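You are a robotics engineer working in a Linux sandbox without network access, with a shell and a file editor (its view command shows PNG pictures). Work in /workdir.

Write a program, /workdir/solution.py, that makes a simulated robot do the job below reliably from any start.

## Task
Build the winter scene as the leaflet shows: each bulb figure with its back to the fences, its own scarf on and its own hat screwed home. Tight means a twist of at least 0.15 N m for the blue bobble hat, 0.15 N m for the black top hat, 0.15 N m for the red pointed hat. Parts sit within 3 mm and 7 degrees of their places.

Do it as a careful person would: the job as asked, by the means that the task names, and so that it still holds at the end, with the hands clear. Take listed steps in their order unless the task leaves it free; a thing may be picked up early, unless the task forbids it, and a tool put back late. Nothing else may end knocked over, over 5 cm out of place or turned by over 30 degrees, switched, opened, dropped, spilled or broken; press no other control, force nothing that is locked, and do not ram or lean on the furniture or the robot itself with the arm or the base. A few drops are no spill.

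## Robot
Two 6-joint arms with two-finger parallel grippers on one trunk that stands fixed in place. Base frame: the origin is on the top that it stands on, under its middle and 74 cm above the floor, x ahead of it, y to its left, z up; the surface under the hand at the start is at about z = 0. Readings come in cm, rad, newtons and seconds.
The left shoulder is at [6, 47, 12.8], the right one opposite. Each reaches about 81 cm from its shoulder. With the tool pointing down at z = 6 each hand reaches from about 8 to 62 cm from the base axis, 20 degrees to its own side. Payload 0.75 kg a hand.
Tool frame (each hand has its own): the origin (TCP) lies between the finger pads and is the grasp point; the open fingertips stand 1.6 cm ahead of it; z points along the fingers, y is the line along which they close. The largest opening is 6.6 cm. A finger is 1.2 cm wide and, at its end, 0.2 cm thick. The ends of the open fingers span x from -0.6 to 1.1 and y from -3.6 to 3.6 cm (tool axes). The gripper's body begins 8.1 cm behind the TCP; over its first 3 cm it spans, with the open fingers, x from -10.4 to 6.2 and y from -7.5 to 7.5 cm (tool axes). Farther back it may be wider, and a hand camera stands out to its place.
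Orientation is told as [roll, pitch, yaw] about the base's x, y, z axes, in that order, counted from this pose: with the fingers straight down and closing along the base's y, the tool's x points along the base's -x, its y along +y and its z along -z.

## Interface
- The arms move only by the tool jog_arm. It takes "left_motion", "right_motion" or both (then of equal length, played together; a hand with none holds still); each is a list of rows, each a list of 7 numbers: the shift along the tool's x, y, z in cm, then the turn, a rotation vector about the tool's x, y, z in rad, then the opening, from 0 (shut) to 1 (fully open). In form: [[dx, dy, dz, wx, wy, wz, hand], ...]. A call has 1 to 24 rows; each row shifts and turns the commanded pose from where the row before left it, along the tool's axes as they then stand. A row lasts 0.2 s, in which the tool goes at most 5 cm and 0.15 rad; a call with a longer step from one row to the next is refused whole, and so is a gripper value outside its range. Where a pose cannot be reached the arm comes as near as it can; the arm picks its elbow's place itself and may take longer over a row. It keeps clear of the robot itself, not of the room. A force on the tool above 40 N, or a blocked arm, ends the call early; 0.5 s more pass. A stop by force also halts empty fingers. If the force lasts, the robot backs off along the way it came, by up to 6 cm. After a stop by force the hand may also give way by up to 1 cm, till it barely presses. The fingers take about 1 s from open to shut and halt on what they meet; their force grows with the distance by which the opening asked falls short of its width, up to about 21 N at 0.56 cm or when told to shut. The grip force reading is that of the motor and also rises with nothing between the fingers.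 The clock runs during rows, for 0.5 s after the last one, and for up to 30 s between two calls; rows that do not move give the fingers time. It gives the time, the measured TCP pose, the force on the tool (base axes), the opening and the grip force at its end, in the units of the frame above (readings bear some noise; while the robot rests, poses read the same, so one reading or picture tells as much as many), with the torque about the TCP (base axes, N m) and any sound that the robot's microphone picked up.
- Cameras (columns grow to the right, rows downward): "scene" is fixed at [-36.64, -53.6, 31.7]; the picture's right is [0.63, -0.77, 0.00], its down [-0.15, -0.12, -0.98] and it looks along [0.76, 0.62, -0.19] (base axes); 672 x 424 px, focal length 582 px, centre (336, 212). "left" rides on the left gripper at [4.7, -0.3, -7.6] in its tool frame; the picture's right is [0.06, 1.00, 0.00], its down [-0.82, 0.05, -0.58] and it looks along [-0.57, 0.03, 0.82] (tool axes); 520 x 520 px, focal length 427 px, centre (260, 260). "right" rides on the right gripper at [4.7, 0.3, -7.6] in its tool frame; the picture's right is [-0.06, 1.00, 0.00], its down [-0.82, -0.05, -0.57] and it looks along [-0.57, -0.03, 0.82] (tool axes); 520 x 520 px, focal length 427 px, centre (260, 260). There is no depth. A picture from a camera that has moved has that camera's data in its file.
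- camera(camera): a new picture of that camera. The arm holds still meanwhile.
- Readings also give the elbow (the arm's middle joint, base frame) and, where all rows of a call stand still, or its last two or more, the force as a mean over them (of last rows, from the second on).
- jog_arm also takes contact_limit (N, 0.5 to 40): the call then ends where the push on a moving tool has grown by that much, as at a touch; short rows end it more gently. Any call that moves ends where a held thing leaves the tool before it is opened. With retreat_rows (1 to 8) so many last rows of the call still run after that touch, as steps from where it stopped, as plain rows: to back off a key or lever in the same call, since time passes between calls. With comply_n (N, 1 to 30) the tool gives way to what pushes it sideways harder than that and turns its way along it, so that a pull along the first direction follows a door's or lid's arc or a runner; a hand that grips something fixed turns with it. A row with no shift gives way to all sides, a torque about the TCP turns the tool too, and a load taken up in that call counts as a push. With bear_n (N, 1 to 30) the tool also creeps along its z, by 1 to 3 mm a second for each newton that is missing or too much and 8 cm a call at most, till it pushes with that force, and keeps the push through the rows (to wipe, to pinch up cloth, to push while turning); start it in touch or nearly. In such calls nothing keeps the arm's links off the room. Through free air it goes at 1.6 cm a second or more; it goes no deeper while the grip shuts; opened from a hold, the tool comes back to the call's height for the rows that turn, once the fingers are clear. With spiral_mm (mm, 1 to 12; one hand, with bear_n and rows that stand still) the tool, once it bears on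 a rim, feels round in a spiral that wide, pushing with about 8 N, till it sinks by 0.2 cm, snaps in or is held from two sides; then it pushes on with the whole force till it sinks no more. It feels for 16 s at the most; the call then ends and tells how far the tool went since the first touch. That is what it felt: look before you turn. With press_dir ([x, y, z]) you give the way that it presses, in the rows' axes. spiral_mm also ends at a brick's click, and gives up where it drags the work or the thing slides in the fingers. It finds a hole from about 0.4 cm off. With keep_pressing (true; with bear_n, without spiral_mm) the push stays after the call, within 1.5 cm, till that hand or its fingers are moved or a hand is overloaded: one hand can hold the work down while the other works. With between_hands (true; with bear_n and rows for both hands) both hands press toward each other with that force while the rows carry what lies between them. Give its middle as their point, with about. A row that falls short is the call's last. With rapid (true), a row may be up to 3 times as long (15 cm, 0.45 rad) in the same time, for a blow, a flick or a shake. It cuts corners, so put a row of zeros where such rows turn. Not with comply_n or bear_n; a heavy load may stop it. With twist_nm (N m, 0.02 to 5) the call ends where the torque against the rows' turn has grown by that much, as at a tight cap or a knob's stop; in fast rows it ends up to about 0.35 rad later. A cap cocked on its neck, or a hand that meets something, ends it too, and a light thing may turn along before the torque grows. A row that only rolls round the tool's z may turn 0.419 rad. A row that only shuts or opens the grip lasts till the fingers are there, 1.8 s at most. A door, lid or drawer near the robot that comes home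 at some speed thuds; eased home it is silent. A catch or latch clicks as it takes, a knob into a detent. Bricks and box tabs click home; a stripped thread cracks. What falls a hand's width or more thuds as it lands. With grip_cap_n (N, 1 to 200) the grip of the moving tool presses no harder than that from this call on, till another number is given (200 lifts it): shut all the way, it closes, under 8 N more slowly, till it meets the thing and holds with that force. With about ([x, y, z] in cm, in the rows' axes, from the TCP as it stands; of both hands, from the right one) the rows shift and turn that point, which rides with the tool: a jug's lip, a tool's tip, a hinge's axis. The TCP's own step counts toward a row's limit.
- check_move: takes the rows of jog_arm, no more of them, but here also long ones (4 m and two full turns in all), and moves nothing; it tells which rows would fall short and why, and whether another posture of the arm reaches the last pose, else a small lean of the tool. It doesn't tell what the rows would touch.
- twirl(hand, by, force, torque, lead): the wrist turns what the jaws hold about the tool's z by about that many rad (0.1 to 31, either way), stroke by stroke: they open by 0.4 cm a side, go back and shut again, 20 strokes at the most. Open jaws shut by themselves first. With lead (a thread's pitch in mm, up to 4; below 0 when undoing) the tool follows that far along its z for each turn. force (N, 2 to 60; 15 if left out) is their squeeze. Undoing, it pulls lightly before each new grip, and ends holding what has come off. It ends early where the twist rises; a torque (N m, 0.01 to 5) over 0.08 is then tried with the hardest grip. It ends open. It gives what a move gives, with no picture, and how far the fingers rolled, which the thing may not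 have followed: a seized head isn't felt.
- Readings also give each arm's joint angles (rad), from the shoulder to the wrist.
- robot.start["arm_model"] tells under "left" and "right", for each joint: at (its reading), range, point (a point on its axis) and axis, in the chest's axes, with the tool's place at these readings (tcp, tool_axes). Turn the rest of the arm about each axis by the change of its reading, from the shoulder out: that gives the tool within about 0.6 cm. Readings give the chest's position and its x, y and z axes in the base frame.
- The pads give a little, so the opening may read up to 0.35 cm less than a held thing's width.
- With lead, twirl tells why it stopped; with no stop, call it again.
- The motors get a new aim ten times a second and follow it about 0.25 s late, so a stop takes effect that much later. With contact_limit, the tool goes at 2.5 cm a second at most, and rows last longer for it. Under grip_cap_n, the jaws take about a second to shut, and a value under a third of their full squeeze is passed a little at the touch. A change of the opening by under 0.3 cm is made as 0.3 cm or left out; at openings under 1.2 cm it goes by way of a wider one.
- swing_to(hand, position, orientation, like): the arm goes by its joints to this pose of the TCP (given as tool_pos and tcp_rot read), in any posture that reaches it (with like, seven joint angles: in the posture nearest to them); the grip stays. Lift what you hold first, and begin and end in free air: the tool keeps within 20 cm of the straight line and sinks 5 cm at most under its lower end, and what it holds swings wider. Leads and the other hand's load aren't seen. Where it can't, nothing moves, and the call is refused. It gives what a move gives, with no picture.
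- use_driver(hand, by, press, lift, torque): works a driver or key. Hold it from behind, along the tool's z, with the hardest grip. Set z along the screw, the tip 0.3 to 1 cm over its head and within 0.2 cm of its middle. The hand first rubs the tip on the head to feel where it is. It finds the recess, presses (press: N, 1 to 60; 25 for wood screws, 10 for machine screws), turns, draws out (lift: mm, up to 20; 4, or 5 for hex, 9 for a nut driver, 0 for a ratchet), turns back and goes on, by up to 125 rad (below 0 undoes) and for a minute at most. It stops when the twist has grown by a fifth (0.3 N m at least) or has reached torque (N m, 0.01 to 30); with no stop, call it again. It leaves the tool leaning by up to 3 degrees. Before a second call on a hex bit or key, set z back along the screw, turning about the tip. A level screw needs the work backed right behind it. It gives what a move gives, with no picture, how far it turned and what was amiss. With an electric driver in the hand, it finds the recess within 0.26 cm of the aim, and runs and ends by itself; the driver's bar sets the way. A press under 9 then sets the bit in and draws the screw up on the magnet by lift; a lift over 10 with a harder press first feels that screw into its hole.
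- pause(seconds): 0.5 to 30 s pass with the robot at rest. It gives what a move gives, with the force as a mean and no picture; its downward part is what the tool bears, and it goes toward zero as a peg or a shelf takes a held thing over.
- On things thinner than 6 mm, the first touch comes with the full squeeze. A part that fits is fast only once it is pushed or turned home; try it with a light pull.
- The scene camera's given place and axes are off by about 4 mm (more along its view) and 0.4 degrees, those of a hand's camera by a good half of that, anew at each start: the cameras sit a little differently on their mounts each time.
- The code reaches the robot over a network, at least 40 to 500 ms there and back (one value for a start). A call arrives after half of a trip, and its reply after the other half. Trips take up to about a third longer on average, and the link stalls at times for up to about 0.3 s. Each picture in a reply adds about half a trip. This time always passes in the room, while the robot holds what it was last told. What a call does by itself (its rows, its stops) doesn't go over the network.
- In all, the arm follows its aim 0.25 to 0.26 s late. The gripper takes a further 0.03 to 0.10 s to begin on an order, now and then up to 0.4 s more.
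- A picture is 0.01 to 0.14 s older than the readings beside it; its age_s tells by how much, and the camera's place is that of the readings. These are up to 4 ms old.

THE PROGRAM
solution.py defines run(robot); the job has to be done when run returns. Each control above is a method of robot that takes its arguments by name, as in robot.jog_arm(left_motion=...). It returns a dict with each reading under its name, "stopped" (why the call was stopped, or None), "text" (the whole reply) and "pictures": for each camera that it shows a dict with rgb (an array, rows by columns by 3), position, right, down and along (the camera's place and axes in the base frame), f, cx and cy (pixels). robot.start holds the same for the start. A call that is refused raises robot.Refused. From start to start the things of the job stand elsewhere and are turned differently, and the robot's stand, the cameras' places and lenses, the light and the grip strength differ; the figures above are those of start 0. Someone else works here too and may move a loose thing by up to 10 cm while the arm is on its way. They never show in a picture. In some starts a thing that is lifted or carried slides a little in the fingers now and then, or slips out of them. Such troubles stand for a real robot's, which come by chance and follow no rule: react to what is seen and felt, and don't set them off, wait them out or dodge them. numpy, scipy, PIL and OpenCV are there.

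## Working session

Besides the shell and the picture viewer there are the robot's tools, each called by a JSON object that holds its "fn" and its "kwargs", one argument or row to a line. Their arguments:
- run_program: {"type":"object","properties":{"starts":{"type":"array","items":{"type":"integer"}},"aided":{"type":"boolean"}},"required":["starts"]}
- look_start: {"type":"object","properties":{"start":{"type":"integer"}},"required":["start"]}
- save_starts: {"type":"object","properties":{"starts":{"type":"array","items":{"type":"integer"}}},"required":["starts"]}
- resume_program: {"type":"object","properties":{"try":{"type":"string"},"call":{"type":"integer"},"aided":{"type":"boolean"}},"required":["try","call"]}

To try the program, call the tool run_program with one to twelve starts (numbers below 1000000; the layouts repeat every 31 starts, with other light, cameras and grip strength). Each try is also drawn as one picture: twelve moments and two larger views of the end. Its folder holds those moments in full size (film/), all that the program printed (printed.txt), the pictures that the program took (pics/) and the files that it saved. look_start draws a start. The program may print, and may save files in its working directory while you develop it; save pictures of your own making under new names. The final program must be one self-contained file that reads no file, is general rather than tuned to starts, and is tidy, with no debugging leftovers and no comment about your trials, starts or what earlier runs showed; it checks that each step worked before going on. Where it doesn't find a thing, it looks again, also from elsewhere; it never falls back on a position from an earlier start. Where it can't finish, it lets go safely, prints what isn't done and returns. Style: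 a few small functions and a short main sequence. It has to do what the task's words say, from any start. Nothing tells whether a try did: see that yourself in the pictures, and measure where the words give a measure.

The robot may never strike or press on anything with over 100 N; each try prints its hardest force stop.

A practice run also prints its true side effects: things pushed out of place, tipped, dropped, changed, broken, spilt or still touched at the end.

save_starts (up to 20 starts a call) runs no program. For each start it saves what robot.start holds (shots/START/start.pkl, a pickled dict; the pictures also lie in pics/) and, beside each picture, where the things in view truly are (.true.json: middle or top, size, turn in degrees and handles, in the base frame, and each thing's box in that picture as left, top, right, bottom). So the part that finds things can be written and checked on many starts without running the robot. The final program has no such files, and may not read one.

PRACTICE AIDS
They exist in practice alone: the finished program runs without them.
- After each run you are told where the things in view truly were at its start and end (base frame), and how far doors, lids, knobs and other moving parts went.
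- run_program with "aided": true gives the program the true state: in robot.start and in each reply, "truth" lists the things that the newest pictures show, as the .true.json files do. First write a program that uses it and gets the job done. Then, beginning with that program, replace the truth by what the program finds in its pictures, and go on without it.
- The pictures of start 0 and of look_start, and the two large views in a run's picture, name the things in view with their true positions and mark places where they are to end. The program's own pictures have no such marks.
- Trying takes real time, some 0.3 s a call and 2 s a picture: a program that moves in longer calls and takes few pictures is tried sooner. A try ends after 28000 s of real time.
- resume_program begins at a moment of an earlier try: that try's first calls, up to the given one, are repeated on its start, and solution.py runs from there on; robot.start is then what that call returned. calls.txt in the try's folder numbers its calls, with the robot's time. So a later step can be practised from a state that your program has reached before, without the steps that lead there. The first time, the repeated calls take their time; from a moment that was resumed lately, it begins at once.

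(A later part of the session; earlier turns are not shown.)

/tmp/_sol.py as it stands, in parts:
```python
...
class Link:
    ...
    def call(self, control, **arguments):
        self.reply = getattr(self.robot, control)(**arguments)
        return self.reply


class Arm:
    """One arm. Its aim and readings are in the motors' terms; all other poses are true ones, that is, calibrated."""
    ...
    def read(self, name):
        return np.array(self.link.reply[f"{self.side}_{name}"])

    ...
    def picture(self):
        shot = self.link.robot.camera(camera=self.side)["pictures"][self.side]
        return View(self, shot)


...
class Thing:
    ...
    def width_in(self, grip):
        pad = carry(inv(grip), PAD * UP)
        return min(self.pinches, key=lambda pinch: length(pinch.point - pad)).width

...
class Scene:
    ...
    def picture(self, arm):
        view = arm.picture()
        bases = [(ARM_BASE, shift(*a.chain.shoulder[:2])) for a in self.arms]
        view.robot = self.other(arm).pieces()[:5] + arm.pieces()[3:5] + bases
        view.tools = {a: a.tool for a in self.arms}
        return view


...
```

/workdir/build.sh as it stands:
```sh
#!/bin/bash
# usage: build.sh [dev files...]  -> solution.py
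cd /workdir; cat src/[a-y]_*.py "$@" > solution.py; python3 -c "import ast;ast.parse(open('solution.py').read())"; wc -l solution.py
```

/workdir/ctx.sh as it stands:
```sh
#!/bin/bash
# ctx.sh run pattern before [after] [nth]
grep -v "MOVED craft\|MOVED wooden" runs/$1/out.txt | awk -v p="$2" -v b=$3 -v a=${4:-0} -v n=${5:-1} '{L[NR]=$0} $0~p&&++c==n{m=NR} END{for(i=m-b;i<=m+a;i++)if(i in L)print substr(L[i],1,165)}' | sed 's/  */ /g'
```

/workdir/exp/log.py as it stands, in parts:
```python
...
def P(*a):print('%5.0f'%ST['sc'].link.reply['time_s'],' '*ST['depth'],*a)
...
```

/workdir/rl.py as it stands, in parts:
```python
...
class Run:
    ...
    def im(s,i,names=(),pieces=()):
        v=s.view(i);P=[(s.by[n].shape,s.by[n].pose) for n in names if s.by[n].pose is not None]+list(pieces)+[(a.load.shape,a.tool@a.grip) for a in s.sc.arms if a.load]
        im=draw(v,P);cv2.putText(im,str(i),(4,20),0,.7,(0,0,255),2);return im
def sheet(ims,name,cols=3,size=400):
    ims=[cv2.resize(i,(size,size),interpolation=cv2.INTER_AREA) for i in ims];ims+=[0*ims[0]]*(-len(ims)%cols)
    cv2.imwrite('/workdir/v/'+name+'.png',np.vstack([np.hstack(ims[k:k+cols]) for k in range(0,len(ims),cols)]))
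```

```bash
cd /workdir && cat exp/log.py; cat src/c_models*; cat rl.py
```

```text
import pickle,sys,os,time,traceback,functools
LOG=[];ST=dict(sc=None,depth=0,truth={},G=np.eye(4),tag='',t0=time.time())
KEY={'purple scarf':'purple','bobble hat':'bobble','pointed hat':'pointed'}
def key_of(th):return KEY.get(th.name,th.name.replace('left ','').replace('right ',''))
def P(*a):print('%5.0f'%ST['sc'].link.reply['time_s'],' '*ST['depth'],*a)
def strip(r):return {k:v for k,v in r.items() if k not in('truth','text','pictures')}
def rel(A,B):
    d=inv(A)@B;return 'd%s t%.1f y%.1f'%((d[:3,3]).round(2),lean(d)/DEG,heading(d)/DEG)
def note_truth(T):
    for t in T or []:
        if 'yaw' not in t:continue
        L=ST['truth'].setdefault(t['name'],[]);two='tree' in t['name'] or 'fence' in t['name']
        old=min(L,key=lambda o:length(np.array(o['centre'])-t['centre']),default=None)
        if two:
            same=[u for u in T if u['name']==t['name']]
            if len({tuple(u['centre']) for u in same})>1:L[:]=list({tuple(u['centre']):u for u in same}.values());continue
            if old is not None and length(np.array(old['centre'])-t['centre'])<.5:L.remove(old)
            L.append(t);L[:]=L[-4:];continue
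        if old is not None:
            d=length(np.array(old['centre'])-t['centre']);cur=ST.get('cur')
            if (d>.35 or abs(old['tilt']-t['tilt'])>6) and not(cur and key_of(cur) in t['name']):P('!!MOVED',t['name'],old['centre'],old['yaw'],old['tilt'],'->',t['centre'],t['yaw'],t['tilt'])
            L.remove(old)
        L.append(t)
def truth(th,T):
    ts=[t for t in ST.get('now') or [] if key_of(th) in t['name']]
    if not ts or T is None:return 'T?'
    m=carry(T,th.shape.middle);t=min(ts,key=lambda t:length(carry(ST['G'],t['centre'])-m))
    s='Terr%s tilt %.0f/%d'%((m-carry(ST['G'],t['centre'])).round(2),lean(T)/DEG,t['tilt'])
    if len(th.turns)>1 and t['tilt']<20:s+=' yaw%.0f'%wrap((heading(T)-heading(ST['G']))/DEG-t['yaw'],360 if th.shape.marks else 180)
    return s
def _picture(s,a,_pic=Scene.picture):
    ST['calls']+=1;r=s.link.robot.camera(camera=a.side);a.picture=lambda:View(a,r['pictures'][a.side]);v=_pic(s,a)
    rec=dict(tag=ST['tag'],side=a.side,pic={k:x for k,x in r['pictures'][a.side].items() if k!='rgb'},png=cv2.imencode('.png',v.rgb)[1],truth=r.get('truth'),read=strip(s.link.reply),t=r.get('time_s'),
        things={t.name:(t.pose,t.placed) for t in(s.plaque,*s.things)},loads={b.side:(b.load.name,b.grip) for b in s.arms if b.load})
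    v.n=ST['n']=ST.get('n',-1)+1
    with open('log.pkl','ab') as f:pickle.dump(rec,f)
    if r.get('truth'):ST['now']=r['truth']
    note_truth(r.get('truth'));return v
Scene.picture=_picture
def _call(s,control,_c=Link.call,**k):
    ST['calls']+=1;r=_c(s,control,**k);extra=[l for l in r['text'].split('\n') if any(w in l.lower() for w in('sound','heard','thud','click','crack','reach'))and 'joints allow' not in l]
    if (r['stopped'] and 'torque grew' not in r['stopped']) or extra:P('!!',(r['stopped'] or '').replace('the commanded pose is now the measured one','')[:100],[e.split('can:')[-1] for e in extra],[(a.q,a.tool[:3,3].round(),a.read('force')) for a in ST['sc'].arms if a.side+'_motion' in k],ST['tag'])
    return r
Link.call=_call
def wrapf(name,after=None,before=None,nest=False):
    f=globals()[name]
    @functools.wraps(f)
    def g(*a,**k):
        m=before(*a,**k) if before else None
        ST['depth']+=nest;old=ST['tag'];ST['tag']=name if nest else old
        try:r=f(*a,**k)
        finally:ST['depth']-=nest;ST['tag']=old
        if after:after(r,m,*a,**k)
        return r
    globals()[name]=g
def fs(f):return 'm%.2f(l%.2f s%.2f n%d)%s'%(f.merit,f.likeness,f.support,f.count,' face' if f.face_seen else '')
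def vs(V):return [v.n for v in V] if len(V)<9 else len(V)
def a_cal(r,m,sc):
    t=ST['truth'].get('pale blue plaque')
    if t:ST['G']=sc.plaque.pose@inv(pose(rot_z(t[0]['yaw']*DEG),[*t[0]['centre'][:2],0]))
    P('cal',len(r),'miss %.1f'%ST['miss'],sc.plaque.pose[:2,3],round(heading(sc.plaque.pose)/DEG,1),'G',ST['G'][:2,3])
def a_survey(r,m,sc):
    c={a.side:a.errors for a in sc.arms};c.update({a.side+'_col':a.table_colour for a in sc.arms});c['plaque']=sc.plaque.pose;c['furniture']=[T for _,T in sc.furniture];c['G']=ST['G'];c['room']=sc.ground.room
    c['things']={t.name:(t.pose,t.face_seen) for t in sc.things};pickle.dump(c,open('cal.pkl','wb'))
def alltruth():ST['now']=[t for L in ST['truth'].values() for t in L]
wrapf('calibrate',lambda r,m,*a:ST.update(miss=r[1].max(initial=0)) or (r[1].max(initial=0)>10 and P('calmiss',r[1].round(0))))
wrapf('calibrate_arms',a_cal,nest=True);wrapf('survey',a_survey,nest=True)
wrapf('find',lambda r,m,th,V,*a:(alltruth(),P('find',th.name,vs(V),fs(r),truth(th,r.pose))))
wrapf('find_near',lambda r,m,th,V,o:(alltruth(),P('near',th.name if ST['tag']=='review' else '',vs(V),fs(r),truth(th,r.pose),('| '+rel(th.nearest_place(r.pose),r.pose)) if th.base.placed and length(th.places()[0][:3,3]-r.pose[:3,3])<2 else '')))
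wrapf('last_look',lambda r,m,sc,a,th:P('last',ST['n'],fs(r),(th.middle-m).round(2),truth(th,th.pose)),lambda sc,a,th:th.middle)
import resource
def b_adv(sc,th):
    ST['cur']=th;P('==',th.name,th.tries,'cpu%.0f real%.0f mem%d call%d'%(time.process_time(),time.time()-ST['t0'],resource.getrusage(0).ru_maxrss/1024,ST['calls']))
    A=('errors','sag','way','aim','opening','table_colour','booked')
    with open('states.pkl','ab') as f:pickle.dump(dict(call=ST['calls'],thing=th.name,G=ST['G'],truth=ST['truth'],arms=[{k:getattr(a,k) for k in A} for a in sc.arms],room=sc.ground.room,furniture=[T for _,T in sc.furniture],
        things=[{k:getattr(t,k) for k in('pose','last_seen','face_seen','placed','turned','tight','caught','tries','troubles')} for t in(sc.plaque,*sc.things)]),f)
ST['calls']=0
wrapf('advance',before=b_adv,nest=True)
wrapf('plan_moves',lambda M,m,sc,th:P('plan',*['%s p%.0f @%s %s'%(x.arm.side,180-lean(x.grip)/DEG,carry(inv(x.grip),PAD*UP).round(1),'in' if x.last else x.end[:3,3].round()) for x in M]))
wrapf('grasp',lambda r,m,sc,a,th,s,g,*x:P('grasp',a.side,a.width,step_between(r,g)[3:].round(2)))
def a_ease(r,m,a,T,*x):
    if not r or length(step_between(a.tool,T)[3:])>.45:P('ease',r,step_between(a.tool,T)[3:].round(2))
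wrapf('ease_to',a_ease)
def a_load(r,m,a,V,*x):
    th=a.load;s='';b=th.base;ts=[t for t in ST.get('now') or [] if key_of(th) in t['name']];tb=ST['truth'].get(next((k for k in ST['truth'] if key_of(b) in k),None))
    if ts and tb and b.pose is not None:
        m=carry(r.pose,th.shape.middle);t=min(ts,key=lambda t:length(carry(ST['G'],t['centre'])-m));B=pose(rot_z(tb[0]['yaw']*DEG),tb[0]['centre'])@shift(*-b.shape.middle)
        s='Tmm%s tilt %.0f/%d'%((10*(carry(inv(b.pose),m)-carry(inv(B),t['centre']))).round(1),lean(r.pose)/DEG,t['tilt'])
        if len(th.turns)>1:s+=' yaw%.0f'%wrap((heading(r.pose)-heading(b.pose))/DEG-t['yaw']+tb[0]['yaw'],180)
    P('load',vs(V),'s%.2f n%d'%(r.support,r.count),rel(a.tool@a.grip,r.pose),s)
wrapf('fit_load',a_load)
def _fo(shape,*a,_f=fit_outline,**k):
    r=_f(shape,*a,**k)
    if ST.get('first'):ST['first']=0;ST['base']=r
    return r
fit_outline=_fo
def b_lined(sc,b,*a):ST['first']=1;return b.pose
wrapf('lined_up',lambda r,m,sc,b,*a:P('base','s%.2f n%d'%(ST['base'].support,ST['base'].count),rel(m,b.pose)),b_lined)
wrapf('sight_plaque',lambda r,m,v,*a:ST['tag']!='calibrate_arms' and (r is None or r.support<.8 or r.count<50) and P('plaque',v.n,r and fs(r)))
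wrapf('follow_plaque',lambda r,m,sc:length(sc.plaque.pose-m).max()>1e-9 and P('plaque moved',rel(m,sc.plaque.pose),truth(sc.plaque,sc.plaque.pose)),lambda sc:sc.plaque.pose)
wrapf('better_plaque_pose',lambda r,m,sc:P('slack %.3f'%plaque_slack(sc,sc.plaque.pose),r is not None and ('-> %.3f'%plaque_slack(sc,r),rel(sc.plaque.pose,r))))
wrapf('line_up',lambda r,m,a,g,w:P('lineup %.0fs'%(a.link.reply['time_s']-m),rel(g,a.tool@a.grip)),lambda a,g,w:a.link.reply['time_s'])
wrapf('enter',lambda r,m,a,p,k:not r and P('BLOCKED',rel(p,a.tool@a.grip)))
wrapf('press_home',lambda r,m,a,p:P('home' if r else 'NOT HOME',rel(p,a.tool@a.grip),a.read('force'),a.width))
def a_stroke(r,m,a,h,g,ang,tw):
    if r or abs(ang)<1 or ang<0:P('turned %.2f of %.2f -> %.1f'%(h.turned-m,ang,h.turned),a.side,r,ST['strokes'][-2:])
wrapf('stroke',a_stroke,lambda a,h,*x:h.turned);ST['strokes']=[]
def _jog(s,steps,_j=Arm.jog,**k):
    b=s.tool;r=_j(s,steps,**k)
    if 'twist_nm' in k:ST['strokes'].append('%s w%.2f tq%.2f'%('' if r else '!',s.width,s.read('ft_torque')[2]))
    return r
Arm.jog=_jog
wrapf('review',nest=True,before=lambda sc:P('review'));wrapf('put_away',before=lambda sc,a:P('put_away'));wrapf('hand_over',before=lambda *a:P('hand_over'));wrapf('retrieve',before=lambda *a:P('retrieve'));wrapf('bring_back',before=lambda *a:P('bring_back'));wrapf('set_upright',before=lambda *a:P('set_upright'));wrapf('set_down',before=lambda *a:P('set_down'))
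wrapf('look_at',lambda r,m,sc,p,*a:not r and P('NO VIEW',np.atleast_2d(p).mean(0)))
def verdict(sc):
    T=ST['truth'];pl=T.get('pale blue plaque')
    if not pl:return
    B=inv(pose(rot_z(pl[0]['yaw']*DEG),[*pl[0]['centre'][:2],0]));out=[]
    for th in sc.things:
        S=shift(*th.spot) if th.snug else shift(*th.base.spot)@shift(*th.spot)@shift(z=-th.thread);goal=carry(S,th.shape.middle)
        ts=[t for k,L in T.items() if key_of(th) in k for t in L]
        if not ts:out.append(th.name+' ?');continue
        t=min(ts,key=lambda t:length(carry(B,t['centre'])-goal));e=carry(B,t['centre'])-goal;y=wrap(t['yaw']-pl[0]['yaw'],360 if th.shape.marks else 180)*(len(th.turns)>1)
        P('final',th.name,e.round(2),'tilt',t['tilt'],'yaw',y)
        if length(e)>.3 or t['tilt']>6 or abs(y)>6:out.append('%s %.2f t%d y%d'%(th.name,length(e),t['tilt'],y))
    P('VERDICT',out or 'OK','cpu%.0f real%.0f'%(time.process_time(),time.time()-ST['t0']))
_run=run
def _init(s,robot,_i=Scene.__init__):_i(s,robot);ST['sc']=s
Scene.__init__=_init
def run(robot):
    sys.stdout=open('out.txt','w',buffering=1);np.set_printoptions(precision=2,suppress=True,linewidth=170,floatmode='maxprec')
    pickle.dump(dict(robot.start),open('start.pkl','wb'))
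    try:resumed(robot,*RESUME) if 'RESUME' in globals() else _run(robot)
    except Exception:print(traceback.format_exc())
    verdict(ST['sc'])

def resumed(robot,name,call):
    d='/workdir/runs/'+name;f=open(d+'/states.pkl','rb')
    while True:
        S=pickle.load(f)
        if S['call']==call:break
    class R:
        start=pickle.load(open(d+'/start.pkl','rb'))
        def __getattr__(s,k):return getattr(robot,k)
    pickle.dump(R.start,open('start.pkl','wb'));open('cal.pkl','wb').write(open(d+'/cal.pkl','rb').read())
    sc=Scene(R());ST.update(G=S['G'],truth=S['truth'],calls=call);sc.link.call('pause',seconds=.5)
    for a,x in zip(sc.arms,S['arms']):a.__dict__.update(x);a.assume(x['errors'])
    for t,x in zip((sc.plaque,*sc.things),S['things']):t.__dict__.update(x)
    F=S['furniture'];sc.furniture=list(zip((FIGURE_BOARD,HAT_BOARD,LEAFLET,WALLS),[*F[:3],shift(*(F[0]+F[1])[:3,3]/2)]));sc.ground=Ground.__new__(Ground);sc.ground.room=S['room']
    if 'patch' in globals():patch(sc)
    build(sc,[[t for t in s if 'UPTO' not in globals() or sc.things.index(t)<UPTO] for s in sc.steps]);free_hands(sc)


def finger(side):
    tip = grid((-0.12, 0.82), (0, 0.12), (1.6,))
    root = grid((-3.3, 2.4), (0.3, 2.6), (-4.3, -8))
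    return Block(np.r_[tip, root] * [1, side, 1])


FINGERS = [Shape(finger(side), spacing=0.6) for side in (-1, 1)]
HAND = Shape(box(2.8, 7.5, (-10.3, -8)), box((2.8, 6.3), 1.4, (-10, -7.2)), box((-10.6, -2.8), 2.6, (-14, -9.3)),
             box(2.8, 3.2, (-23, -10.3)), spacing=1.2)
LIMB = Shape(Lathe([(0, -3, "black"), (3.8, -2, "black"), (3.8, 32, "black"), (0, 33.5, "black")]), spacing=3)
TRUNK = Shape(Lathe([(0, 0, "mirror"), (6, 0, "mirror"), (6, 12, "blue"), (3, 14, "blue"), (3, 40, "blue"), (0, 40, "blue")]),
              spacing=3)
ARM_BASE = Shape(Lathe([(r, z, "black") for r, z in ((0, 0), (11.5, 0), (11.5, 2), (7, 2), (7, 14), (0, 14))]),
                 box((-19, 0), 6, (0, 7)), spacing=3)


def hand_pieces(tool, width):
    """The hand's shapes with their poses."""
    return [(HAND, tool)] + [(shape, tool @ shift(y=side * width / 2)) for shape, side in zip(FINGERS, (-1, 1))]


def arc(radius, z, first, last, paint, count=6):
    """A stretch of a ball's profile, between two latitudes in degrees."""
    return [(radius * np.cos(a), z + radius * np.sin(a), paint) for a in np.linspace(first, last, count) * DEG]


FACINGS = np.arange(-180, 180, 2) * DEG


def log_colour(paint):
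    darkest, lightest, red, blue, _ = PAINTS[paint]
    return (darkest + lightest) / 2 + np.array([red, 0, blue]) - (red + blue) / 3


def bulb(body, waist, face, *patches):
    """A figure that faces its own -y; its patches of paint are (z, half height, half angle, paint).

    For each patch it has a mark: points all round the figure at that height, the half angle, and the change of colour.
    """
    ball = arc(3.0, 4.4, -60, -7, body, 7)[:-1] + [(2.98, 4.05, waist)] + arc(3.0, 4.4, 7.6, 28, body, 4)
    neck = [(2.18, 6.5, body), (1.92, 7.0, face), (1.52, 8.0, face), (1.33, 8.9, face)]
    cap = [(1.27, 9.3, "mirror"), (1.27, 11.1, "black"), (0.85, 11.38, "black"), (0, 11.48, "black")]
    shape = Shape(Lathe([(0, 1.4, "white"), (1.45, 1.4, "white")] + ball + neck + cap), box(1.35, 1.35, (0, 1.4), "brown", True))
    heights, radii = np.array([(z, r) for r, z, _ in ball + neck + cap]).T
    around = np.arctan2(shape.points[:, 0], -shape.points[:, 1])
    for z, tall, wide, paint in patches:
        shape.paints[np.hypot((shape.points[:, 2] - z) / tall, around / (wide * DEG)) < 0.9] = PAINT[paint]
        levels = z + tall * np.array([-0.35, 0, 0.35])
        belt = np.stack(np.broadcast_arrays(*np.multiply.outer([np.sin(FACINGS), -np.cos(FACINGS)], np.interp(levels, heights, radii)),
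                                            levels), -1)
        shape.marks.append((belt, wide * DEG, log_colour(paint) - log_colour(body if z < 7 else face)))
    return shape


def tree():
    profile = [(0, 0, "brown"), (0.3, 0, "brown"), (0.385, 0.1, "brown"), (0.385, 2.8, "leaf")]
    for r, z in ((1.97, 2.8), (1.97, 3.9), (1.1, 5), (1.55, 5), (1.55, 5.9), (0.75, 7.1), (1.17, 7.1), (1.15, 7.95), (0, 9.8)):
        profile.append((r, z, "leaf"))
    return Shape(Lathe(profile), spacing=0.4)


def fence():
    post = [(r, z, "stick") for r, z in ((0, 0), (0.15, 0), (0.235, 0.1), (0.235, 5.6), (0.15, 5.7), (0, 5.7))]
    picket = np.r_[grid((-0.5, 0.5), (-0.22, 0.22), (1.65, 5.7)), grid((0,), (-0.22, 0.22), (6.4,))]
    rails = [box(3.9, y, z, "stick") for y in ((-0.4, -0.22), (0.22, 0.4)) for z in ((2.2, 3.1), (4.3, 5.2))]
    return Shape(*rails, *(Lathe(post, x) for x in (-3, 3)), *(Block(picket + [x, 0, 0], "stick") for x in (-1.6, 0, 1.6)),
                 spacing=0.4)


def scarf(paint):
    section = (2.2, 0), (2.7, 0), (2.84, 0.25), (2.84, 0.75), (2.7, 1), (2.2, 1), (2.08, 0.75), (2.08, 0.25), (2.2, 0)
    return Shape(Lathe([(r, z, paint) for r, z in section]), spacing=0.4)


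def hat(brim, body, crown):
    inside = [(0, 2.1, body), (1.37, 2.1, body), (1.37, 0.3, brim), (1.5, 0, brim)]
    return Shape(Lathe(inside + [(2.1, 0, brim), (2.1, 0.4, brim)] + crown), spacing=0.4)


def board(*rails):
    return Shape(box(12, 13, (0, 0.8), "wood"), *(box(11, y, (0.8, z), "wood") for y, z in rails), spacing=1.5)


PENGUIN = bulb("black", "black", "black", (4.4, 2.1, 46, "white"), (8.35, 0.95, 49, "white"))
SNOWMAN = bulb("white", "white", "white", *((z, 0.22, 5, "black") for z in (4.05, 5.05, 6.0)), (8.3, 0.2, 11, "brown"))
ELF = bulb("green", "black", "skin", *((z, 0.15, 8, "yellow") for z in (3.95, 4.9, 5.75)), (8.12, 0.2, 11, "red"))
TREE, FENCE = tree(), fence()
BOBBLE_HAT = hat("white", "blue", [(1.7, 0.4, "blue"), (1.7, 2.35, "blue"), (1.5, 2.9, "blue"), (0.9, 3.35, "blue")]
                 + arc(0.55, 4.0, -60, 90, "white"))
TOP_HAT = hat("black", "black", [(1.72, 0.4, "red"), (1.72, 1.1, "black"), (1.72, 3.43, "black"), (0, 3.43, "black")])
POINTED_HAT = hat("white", "red", [(1.72, 0.4, "red"), (1.72, 2.3, "red")] + arc(0.57, 5.6, -60, 90, "white"))
FIGURE_BOARD = board(((4.5, 9.5), 2.3), ((-3.2, -0.8), 2.3), ((-10.2, -7.8), 2.3))
HAT_BOARD = board(((-7.8, -7.0), 1.5), ((-5.0, -4.2), 1.5))
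LEAFLET = Shape(Block(np.r_[grid((-22, 22), (-9.6, 9.6), (0,)), grid((-22, 22), (-2, 2), (26.5,))]), spacing=5)
WALLS = Shape(box(60, (65.5, 80), (0, 70)), box((36, 50), 80, (0, 70)), spacing=20)  # from midway between the boards
UNSEEN = Shape(box((15, 70), 70, (0, 13)), box((48, 80), 70, (0, 30)), box((66, 80), 70, (0, 70)), box(80, (62, 80), (0, 70)),
               spacing=20)
from dev import *
def pickles(p):
    f=open(p,'rb');L=[]
    while True:
        try:L.append(pickle.load(f))
        except EOFError:return L
class Run:
    def __init__(s,name):
        s.d=d='/workdir/runs/'+name;s.start=pickle.load(open(d+'/start.pkl','rb'));s.log=pickles(d+'/log.pkl');s.c=c=pickle.load(open(d+'/cal.pkl','rb'));s.sc=sc=Scene(Fake(s.start))
        for a in sc.arms:a.assume(c[a.side]);a.table_colour=c[a.side+'_col']
        F=c['furniture'];sc.furniture=list(zip((FIGURE_BOARD,HAT_BOARD,LEAFLET,WALLS),[*F[:3],shift(*(F[0]+F[1])[:3,3]/2)]));sc.ground=Ground.__new__(Ground);sc.ground.room=c['room'];s.by={t.name:t for t in(sc.plaque,*sc.things)};s.G=c['G']
    def at(s,i):
        l=s.log[i];sc=s.sc;sc.link.reply=dict(l['read'],stopped=None,text='')
        for n,(T,p) in l['things'].items():s.by[n].pose,s.by[n].placed=T,p
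        for a in sc.arms:a.load,a.grip=(s.by[l['loads'][a.side][0]],l['loads'][a.side][1]) if a.side in l['loads'] else(None,None)
        return l
    def view(s,i):
        l=s.at(i);a=s.sc.arms[l['side']=='right'];a.picture=lambda:View(a,dict(l['pic'],rgb=cv2.imdecode(l['png'],1)));return s.sc.picture(a)
    def truth(s,i,w):return [(carry(s.G,t['centre']).round(2),round(t['yaw']+heading(s.G)/DEG),t['tilt']) for t in s.log[i]['truth'] or [] if w in t['name']]
    def im(s,i,names=(),pieces=()):
        v=s.view(i);P=[(s.by[n].shape,s.by[n].pose) for n in names if s.by[n].pose is not None]+list(pieces)+[(a.load.shape,a.tool@a.grip) for a in s.sc.arms if a.load]
        im=draw(v,P);cv2.putText(im,str(i),(4,20),0,.7,(0,0,255),2);return im
def sheet(ims,name,cols=3,size=400):
    ims=[cv2.resize(i,(size,size),interpolation=cv2.INTER_AREA) for i in ims];ims+=[0*ims[0]]*(-len(ims)%cols)
    cv2.imwrite('/workdir/v/'+name+'.png',np.vstack([np.hstack(ims[k:k+cols]) for k in range(0,len(ims),cols)]))
```

```bash
cd /workdir && grep -E 'VERDICT|Trying|Not done|built' runs/068_start140/out.txt; grep -n -E 'Trying|VERDICT|Not done' runs/068_start132/out.txt | cut -c1-160; ./ctx.sh 068_start140 "missed the bobble" 14 3 1
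```

```text
Trying again: the fingers have missed the bobble hat.
Trying again: the fingers have missed the bobble hat.
Trying again: the fingers have missed the bobble hat.
Trying again: the fingers have missed the bobble hat.
Trying again: the fingers have missed the bobble hat.
The winter scene is built.
 3244  VERDICT OK cpu272 real2033
108:Trying again: the fingers have slipped off the bobble hat.
209:Trying again: the left arm finds no way.
222:Trying again: the left arm finds no way.
235:Trying again: the left arm finds no way.
248:Trying again: the left arm finds no way.
261:Trying again: the left arm finds no way.
274:Trying again: the left arm finds no way.
282:Not done: right tree.
296: 2509  VERDICT ['right tree 24.99 t0 y0'] cpu264 real1717
 882 == purple scarf 1 cpu105 real746 mem417 call378
 896 near [89, 90] m1.17(l0.45 s0.72 n156) Terr[-0.12 -0.13 -0. ] tilt 0/0 
 896 plan right p0 @[0. 0. 1.] in
 904 last 91 m0.67(l0.28 s0.73 n79) [ 0.09 -0.01 0.01] Terr[-0.02 -0.14 0. ] tilt 0/0
 910 grasp right 5.63 [0.05 0. 0.04]
 934 base s0.52 n155 d[ 0.11 0.05 -0.01] t0.2 y-0.1
 934 load [93, 94, 95] s0.63 n151 d[-0.09 0.12 0.17] t2.5 y-0.0 Tmm[-0.8 0.3 2.3] tilt 3/1
 955 home d[-0.13 -0.06 0.16] t0.2 y0.3 [ 0.1 -2.5 10.9] 5.63
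 960 == purple scarf 2 cpu108 real789 mem417 call418
 970 near [96, 97] m0.78(l0.16 s0.75 n124) Terr[-0.04 -0.04 -0.03] tilt 0/1 | d[-0.03 -0.02 -0.07] t0.2 y-1.7
 970 == bobble hat 1 cpu109 real794 mem417 call422
 980 near [98, 99] m1.10(l0.46 s0.64 n159) Terr[-0.09 -0.23 0.17] tilt 0/0 
 980 plan right p20 @[-0. 0. 1.6] in
 990 last 100 m0.55(l0.24 s0.63 n74) [-0.04 0.01 -0.04] Terr[-0.14 -0.22 0.13] tilt 0/0
Trying again: the fingers have missed the bobble hat.
 1015 review
 1038 near yellow scarf [102, 103, 104, 105] m0.97(l0.18 s0.79 n161) Terr[-0.05 -0.1 -0.11] tilt 4/4 | d[ 0.16 0.21 -0.16] t3.7 y-1.8
 1038 near red scarf [102, 103, 104, 105] m0.88(l0.24 s0.64 n182) Terr[-0.05 -0.05 -0.08] tilt 0/1 | d[ 0.14 0.13 -0.12] t0.0 y-4.3
```

```bash
cd /workdir && cat >> exp/log.py <<'EOF'

def _setop(s,width,_o=Arm.set_opening,**k):
    _o(s,width,**k)
    if width==0:ST['shut']=(s.width,float(s.read('grip_force')),s.link.reply['stopped'],s.read('force'))
Arm.set_opening=_setop
def _take(arm,thing,start,grip,*a,_t=take_hold):
    ST['shut']=None
    try:return _t(arm,thing,start,grip,*a)
    except Trouble:P('MISSED',ST['shut'],'want',thing.width_in(grip));raise
take_hold=_take
EOF
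cat > exp/r.py <<'EOF'
RESUME=('068_start140',422);UPTO=7
def _setop2(s,width,_o=Arm.set_opening,**k):
    _o(s,width,**k)
    if width==0:
        P('SHUT',s.width,s.read('grip_force'),s.link.reply['text'][:300].replace('\n','|'));ST['sc'].picture(s);P('pic',ST['n'])
        s.link.call('pause',seconds=1);P('later',s.width)
        raise KeyError
Arm.set_opening=_setop2
EOF
./build.sh src/z_main.py exp/log.py exp/r.py
```

```text
2465 solution.py
```

{"fn": "resume_program", "kwargs": {
  "try": "068_start140",
  "call": 422,
  "aided": true
}}

```text
start 140: the program ran to its end; ended at 1001 s after 15 calls; force stops 0; side effects: snow hat0 is still touched; picture: runs/069_start140/film.png
truly, at the start (base frame, cm): pale blue plaque middle [29.6, -3.6, 0.9], turned -147.0 degrees; penguin bulb middle [44.3, 28.5, 6.6], turned -91.0 degrees; yellow scarf ring middle [31.4, -40.0, 2.0], turned 91.0 degrees; snowman bulb middle [44.2, 21.0, 6.6], turned -1.0 degrees; red scarf ring middle [31.2, -24.4, 2.0], turned 91.0 degrees; elf bulb middle [44.5, 36.0, 6.6], turned -91.0 degrees; purple scarf ring middle [31.3, -32.2, 2.0], turned 91.0 degrees; wooden fir tree middle [37.3, 34.9, 5.7], turned 106.0 degrees; craft stick fence middle [28.5, 34.9, 4.0], turned -91.0 degrees; wooden fir tree middle [36.9, 26.0, 5.7], turned -151.0 degrees; craft stick fence middle [28.2, 22.9, 4.0], turned -91.0 degrees; blue bobble hat middle [48.7, -31.5, 3.1], turned 156.0 degrees; black top hat middle [41.6, -36.4, 2.5], turned -163.0 degrees; red pointed hat middle [39.3, -26.5, 2.2], turned 19.0 degrees; figure board middle [37.3, 28.7, 1.2], turned -91.0 degrees; hat board middle [37.3, -32.2, 0.8], turned -89.0 degrees
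truly, at the end (base frame, cm): pale blue plaque middle [32.8, -3.5, 0.9], turned -146.0 degrees; penguin bulb middle [38.7, 3.9, 6.5], turned -146.0 degrees; yellow scarf ring middle [38.6, 3.9, 7.4], turned -159.0 degrees; snowman bulb middle [31.2, -1.1, 6.5], turned -146.0 degrees; red scarf ring middle [31.2, -1.2, 7.4], turned -149.0 degrees; elf bulb middle [23.8, -6.2, 6.5], turned -146.0 degrees; purple scarf ring middle [23.8, -6.2, 7.4], turned -133.0 degrees; wooden fir tree middle [37.3, 34.9, 5.7], turned 106.0 degrees; craft stick fence middle [28.5, 34.9, 4.0], turned -91.0 degrees; wooden fir tree middle [36.9, 26.0, 5.7], turned -151.0 degrees; craft stick fence middle [28.2, 22.9, 4.0], turned -91.0 degrees; blue bobble hat middle [48.8, -31.3, 3.1], turned 157.0 degrees; black top hat middle [41.6, -36.4, 2.5], turned -163.0 degrees; red pointed hat middle [39.3, -26.5, 2.2], turned 19.0 degrees; hat board middle [37.3, -32.2, 0.8], turned -89.0 degrees; yellow t-shirt middle [43.2, -56.9, 3.1], its own corners (two of the hem, then the upper outer ends) [[44.3, -60.1, 0.9], [45.0, -57.5, 0.1], [51.8, -51.1, 0.1], [33.2, -59.6, 0.2]], the middle of its top edge [41.5, -52.5, 0.2], 21% lying open
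```

```bash
cd /workdir && cat runs/069_start140/out.txt | cut -c1-420 | head -20; python3 -c "
from rl import *
r=Run('069_start140')
n=len(r.log);sheet([r.im(i,['bobble hat']) for i in (n-2,n-1)],'a',2,520)"
```

```text
  972  == bobble hat 2 cpu2 real386 mem417 call423
  981   near  [0, 1] m1.11(l0.46 s0.65 n160) Terr[-0.08 -0.26  0.19] tilt 0/0 
  981   plan right p20 @[-0.   0.   1.6] in
  992   last 2 m0.53(l0.25 s0.59 n70) [-0.05  0.03 -0.05] Terr[-0.13 -0.23  0.14] tilt 0/0
  999   SHUT 3.4 33.3 time_s: 998.6|left_tool_pos: [22.24, 7.86, 16.94]|left_tcp_rot: [-0.52, -1.075, -0.867]|left_force: [-0.4, 0.4, 0.0]|left_mean force: [-0.46, 0.07, -0.07]|left_ft_torque: [0.01, 0.0, -0.02]|left_grip_width: 6.61|left_grip_force: 0.0|left_joint angles: [0.986, -0.15, 0.0, 2.372, 1.96, 0.452, -1.939]|
  999   pic 3
 1001   later 3.4
Traceback (most recent call last):
  File "solution.py", line 2429, in run
    try:resumed(robot,*RESUME) if 'RESUME' in globals() else _run(robot)
        ~~~~~~~^^^^^^^^^^^^^^^
  File "solution.py", line 2447, in resumed
    build(sc,[[t for t in s if 'UPTO' not in globals() or sc.things.index(t)<UPTO] for s in sc.steps]);free_hands(sc)
    ~~~~~^^^^^^^^^^^^^^^^^^^^^^^^^^^^^^^^^^^^^^^^^^^^^^^^^^^^^^^^^^^^^^^^^^^^^^^^^^^^^^^^^^^^^^^^^^^^^
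  File "solution.py", line 2275, in build
    touched |= advance(scene, thing)
               ~~~~~~~^^^^^^^^^^^^^^
  File "solution.py", line 2347, in g
    try:r=f(*a,**k)
          ~^^^^^^^^
```

View /workdir/v/a.png

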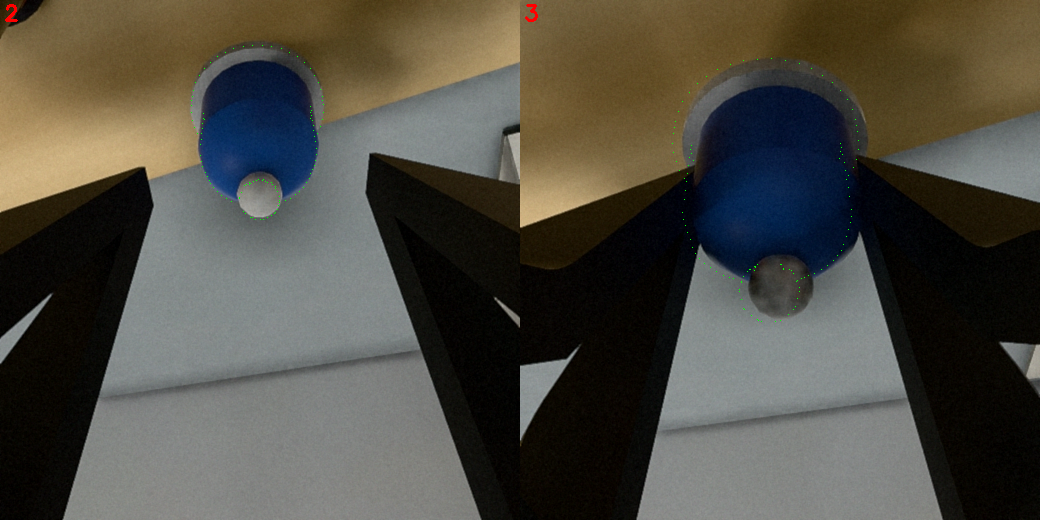

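```bash
cd /workdir && python3 - <<'EOF'
s=open('exp/log.py').read()
s=s.replace("""    if width==0:ST['shut']=(s.width,float(s.read('grip_force')),s.link.reply['stopped'],s.read('force'))
""","""    if width==0:
        ST['shut']=(s.width,float(s.read('grip_force')),s.link.reply['stopped'],s.read('force'))
        if abs(s.width-ST['want'])>.45:ST['sc'].picture(s);ST['shut']+=(ST['n'],)
""").replace("    ST['shut']=None\n","    ST['shut']=None;ST['want']=thing.width_in(grip)\n")
open('exp/log.py','w').write(s)
EOF
grep -n "== bobble\|missed" runs/068_start140/out.txt | cut -c1-120; echo "RESUME=('068_start140',673);UPTO=7" > exp/r.py; ./build.sh src/z_main.py exp/log.py exp/r.py; ./ctx.sh 068_start140 "missed the bobble" 5 0 2;  ./ctx.sh 068_start140 "missed the bobble" 5 0 3;  ./ctx.sh 068_start140 "missed the bobble" 22 0 4; ./ctx.sh 068_start140 "missed the bobble" 8 0 5
```

```text
92:  970  == bobble hat 1 cpu109 real794 mem417 call422
96:Trying again: the fingers have missed the bobble hat.
141: 1559  == bobble hat 2 cpu124 real1106 mem417 call673
145:Trying again: the fingers have missed the bobble hat.
151: 1630  == bobble hat 3 cpu129 real1139 mem417 call703
155:Trying again: the fingers have missed the bobble hat.
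160: 1693  == bobble hat 4 cpu134 real1168 mem417 call730
170: 1793  == bobble hat 5 cpu138 real1225 mem417 call775
174:Trying again: the fingers have missed the bobble hat.
181: 1875  == bobble hat 6 cpu143 real1265 mem417 call808
219: 2079  == bobble hat 7 cpu169 real1404 mem417 call898
224:Trying again: the fingers have missed the bobble hat.
231: 2260  == bobble hat 8 cpu173 real1503 mem417 call973
268: 2459  == bobble hat 9 cpu195 real1622 mem417 call1059
273: 2518  == bobble hat 10 cpu197 real1645 mem417 call1087
2460 solution.py
 1559 near [128, 129] m1.23(l0.52 s0.71 n172) Terr[-0. -0.12 0.06] tilt 0/0 | d[ 0.19 -0.38 0.04] t0.1 y-0.0
 1559 == bobble hat 2 cpu124 real1106 mem417 call673
 1570 near [130, 131] m1.12(l0.48 s0.64 n157) Terr[-0.07 -0.17 0.18] tilt 0/0 
 1570 plan right p20 @[-0. 0. 1.6] in
 1582 last 132 m0.56(l0.26 s0.61 n75) [-0.04 -0.01 -0.03] Terr[-0.12 -0.18 0.15] tilt 0/0
Trying again: the fingers have missed the bobble hat.
 1630 near pointed hat [135, 136, 137, 138] m1.31(l0.57 s0.74 n241) Terr[ 0.01 -0.23 -0.05] tilt 0/0 | d[-0.19 0.14 0.01] t0.0 y4.3
 1630 == bobble hat 3 cpu129 real1139 mem417 call703
 1644 near [139, 140] m1.09(l0.48 s0.61 n153) Terr[-0.1 -0.21 0.14] tilt 0/0 
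 1644 plan right p20 @[-0. 0. 1.6] in
 1649 last 141 m0.55(l0.25 s0.61 n73) [-0.04 0.01 -0.03] Terr[-0.14 -0.2 0.11] tilt 0/0
Trying again: the fingers have missed the bobble hat.
 1644 near [139, 140] m1.09(l0.48 s0.61 n153) Terr[-0.1 -0.21 0.14] tilt 0/0 
 1644 plan right p20 @[-0. 0. 1.6] in
 1649 last 141 m0.55(l0.25 s0.61 n73) [-0.04 0.01 -0.03] Terr[-0.14 -0.2 0.11] tilt 0/0
Trying again: the fingers have missed the bobble hat.
 1670 review
 1693 near yellow scarf [143, 144, 145, 146] m0.85(l0.16 s0.73 n143) Terr[-0.05 -0.15 -0.18] tilt 0/4 | d[ 0.2 0.02 -0.18] t0.0 y0.0
 1693 near top hat [143, 144, 145, 146] m1.25(l0.48 s0.76 n218) Terr[-0.06 -0. -0.03] tilt 0/0 | d[ 0.04 -0.03 -0. ] t0.0 y-1.2
 1693 near pointed hat [143, 144, 145, 146] m1.32(l0.60 s0.73 n255) Terr[-0.02 -0.17 -0.07] tilt 0/0 | d[-0.13 0.11 -0.02] t0.0 y4.6
 1693 == bobble hat 4 cpu134 real1168 mem417 call730
 1708 near [147, 148] m1.13(l0.49 s0.64 n156) Terr[-0.02 -0.21 0.15] tilt 0/0 
 1708 plan right p20 @[-0. 0. 1.6] in
 1719 last 149 m0.68(l0.31 s0.68 n83) [ 0.06 0.03 -0.02] Terr[ 0.04 -0.18 0.13] tilt 0/0
 1726 grasp right 3.46 [0.05 0. 0.01]
 1741 ease True [-0.17 0.35 -0.32]
 1760 base s0.51 n55 d[0.1 0.02 0. ] t0.1 y-0.0
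 1760 load [151, 152, 153] s0.58 n130 d[ 0.08 -0.1 0. ] t1.0 y0.0 Tmm[0.3 0.4 0.4] tilt 1/1
 1772 lineup 11s d[0.07 0.01 0.08] t0.2 y0.3
 1786 home d[-0.02 0. 0.04] t0.1 y-0.1 [5.4 7.6 2.1] 3.46
 1793 == bobble hat 5 cpu138 real1225 mem417 call775
 1811 near [154, 155] m1.05(l0.45 s0.62 n145) Terr[-0.05 -0.07 -0.08] tilt 0/0 | d[ 0.04 0.01 -0.03] t0.1 y0.0
 1826 last 156 m0.68(l0.34 s0.64 n81) [-0.02 0.04 -0.01] Terr[-0.08 -0.07 -0.05] tilt 0/0
 1835 ease True [-0.21 -0.11 -0.46]
Trying again: the fingers have missed the bobble hat.
 2060 == yellow scarf 3 cpu167 real1395 mem417 call891
 2070 near [187, 188] m0.72(l0.20 s0.71 n112) Terr[ 0.08 -0.06 -0.09] tilt 0/2 | d[-0.02 0.1 -0.1 ] t0.0 y0.0
 2079 near [187, 188, 189] m0.90(l0.18 s0.72 n172) Terr[ 0.09 -0.06 -0.08] tilt 0/2 | d[-0.03 0.1 -0.09] t0.0 y0.6
 2079 == bobble hat 7 cpu169 real1404 mem417 call898
 2088 near [190, 191] m0.95(l0.48 s0.53 n131) Terr[ 0. -0.09 0.04] tilt 0/0 | d[0.07 0.08 0.07] t0.0 y0.0
 2099 last 192 m0.61(l0.26 s0.66 n81) [-0.06 -0.08 -0.04] Terr[-0.04 -0.07 -0.07] tilt 0/0
 2210 turned 0.82 of 1.92 -> 12.3 left True [' w3.33 tq0.14', '! w3.33 tq-0.12']
 2216 ease True [-0.05 0.05 -0.63]
Trying again: the fingers have missed the bobble hat.
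```

{"fn": "resume_program", "kwargs": {
  "try": "068_start140",
  "call": 673,
  "aided": true
}}

```text
start 140: the program ran to its end; ended at 1949 s after 163 calls; force stops 0; side effects: none; picture: runs/070_start140/film.png
truly, at the start (base frame, cm): pale blue plaque middle [29.6, -3.6, 0.9], turned -147.0 degrees; penguin bulb middle [44.3, 28.5, 6.6], turned -91.0 degrees; yellow scarf ring middle [31.4, -40.0, 2.0], turned 91.0 degrees; snowman bulb middle [44.2, 21.0, 6.6], turned -1.0 degrees; red scarf ring middle [31.2, -24.4, 2.0], turned 91.0 degrees; elf bulb middle [44.5, 36.0, 6.6], turned -91.0 degrees; purple scarf ring middle [31.3, -32.2, 2.0], turned 91.0 degrees; wooden fir tree middle [37.3, 34.9, 5.7], turned 106.0 degrees; craft stick fence middle [28.5, 34.9, 4.0], turned -91.0 degrees; wooden fir tree middle [36.9, 26.0, 5.7], turned -151.0 degrees; craft stick fence middle [28.2, 22.9, 4.0], turned -91.0 degrees; blue bobble hat middle [48.7, -31.5, 3.1], turned 156.0 degrees; black top hat middle [41.6, -36.4, 2.5], turned -163.0 degrees; red pointed hat middle [39.3, -26.5, 2.2], turned 19.0 degrees; figure board middle [37.3, 28.7, 1.2], turned -91.0 degrees; hat board middle [37.3, -32.2, 0.8], turned -89.0 degrees
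truly, at the end (base frame, cm): pale blue plaque middle [32.9, -3.1, 0.9], turned -148.0 degrees; penguin bulb middle [39.0, 4.0, 6.5], turned -150.0 degrees; yellow scarf ring middle [39.1, 4.1, 7.4], turned -162.0 degrees; snowman bulb middle [31.4, -0.8, 6.5], turned -150.0 degrees; red scarf ring middle [31.4, -0.9, 7.4], turned -154.0 degrees; elf bulb middle [23.9, -5.6, 6.5], turned -147.0 degrees; purple scarf ring middle [23.9, -5.6, 7.4], turned -136.0 degrees; wooden fir tree middle [37.3, 34.9, 5.7], turned 106.0 degrees; craft stick fence middle [28.5, 34.9, 4.0], turned -91.0 degrees; wooden fir tree middle [36.9, 26.0, 5.7], turned -151.0 degrees; craft stick fence middle [28.2, 22.9, 4.0], turned -91.0 degrees; blue bobble hat middle [39.0, 4.0, 12.4], turned 74.0 degrees; black top hat middle [31.4, -0.8, 11.8], turned 54.0 degrees; red pointed hat middle [23.9, -5.6, 13.2], turned -145.0 degrees; yellow t-shirt middle [43.2, -56.9, 3.1], its own corners (two of the hem, then the upper outer ends) [[44.3, -60.1, 0.9], [45.0, -57.5, 0.1], [51.8, -51.1, 0.1], [33.2, -59.6, 0.2]], the middle of its top edge [41.5, -52.5, 0.2], 21% lying open; red tea towel middle [39.2, 53.5, 1.7], its own corners [[39.8, 44.3, 0.8], [22.1, 50.2, 0.9], [58.8, 54.6, 0.1], [38.8, 44.5, 0.1]], 37% lying open
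```

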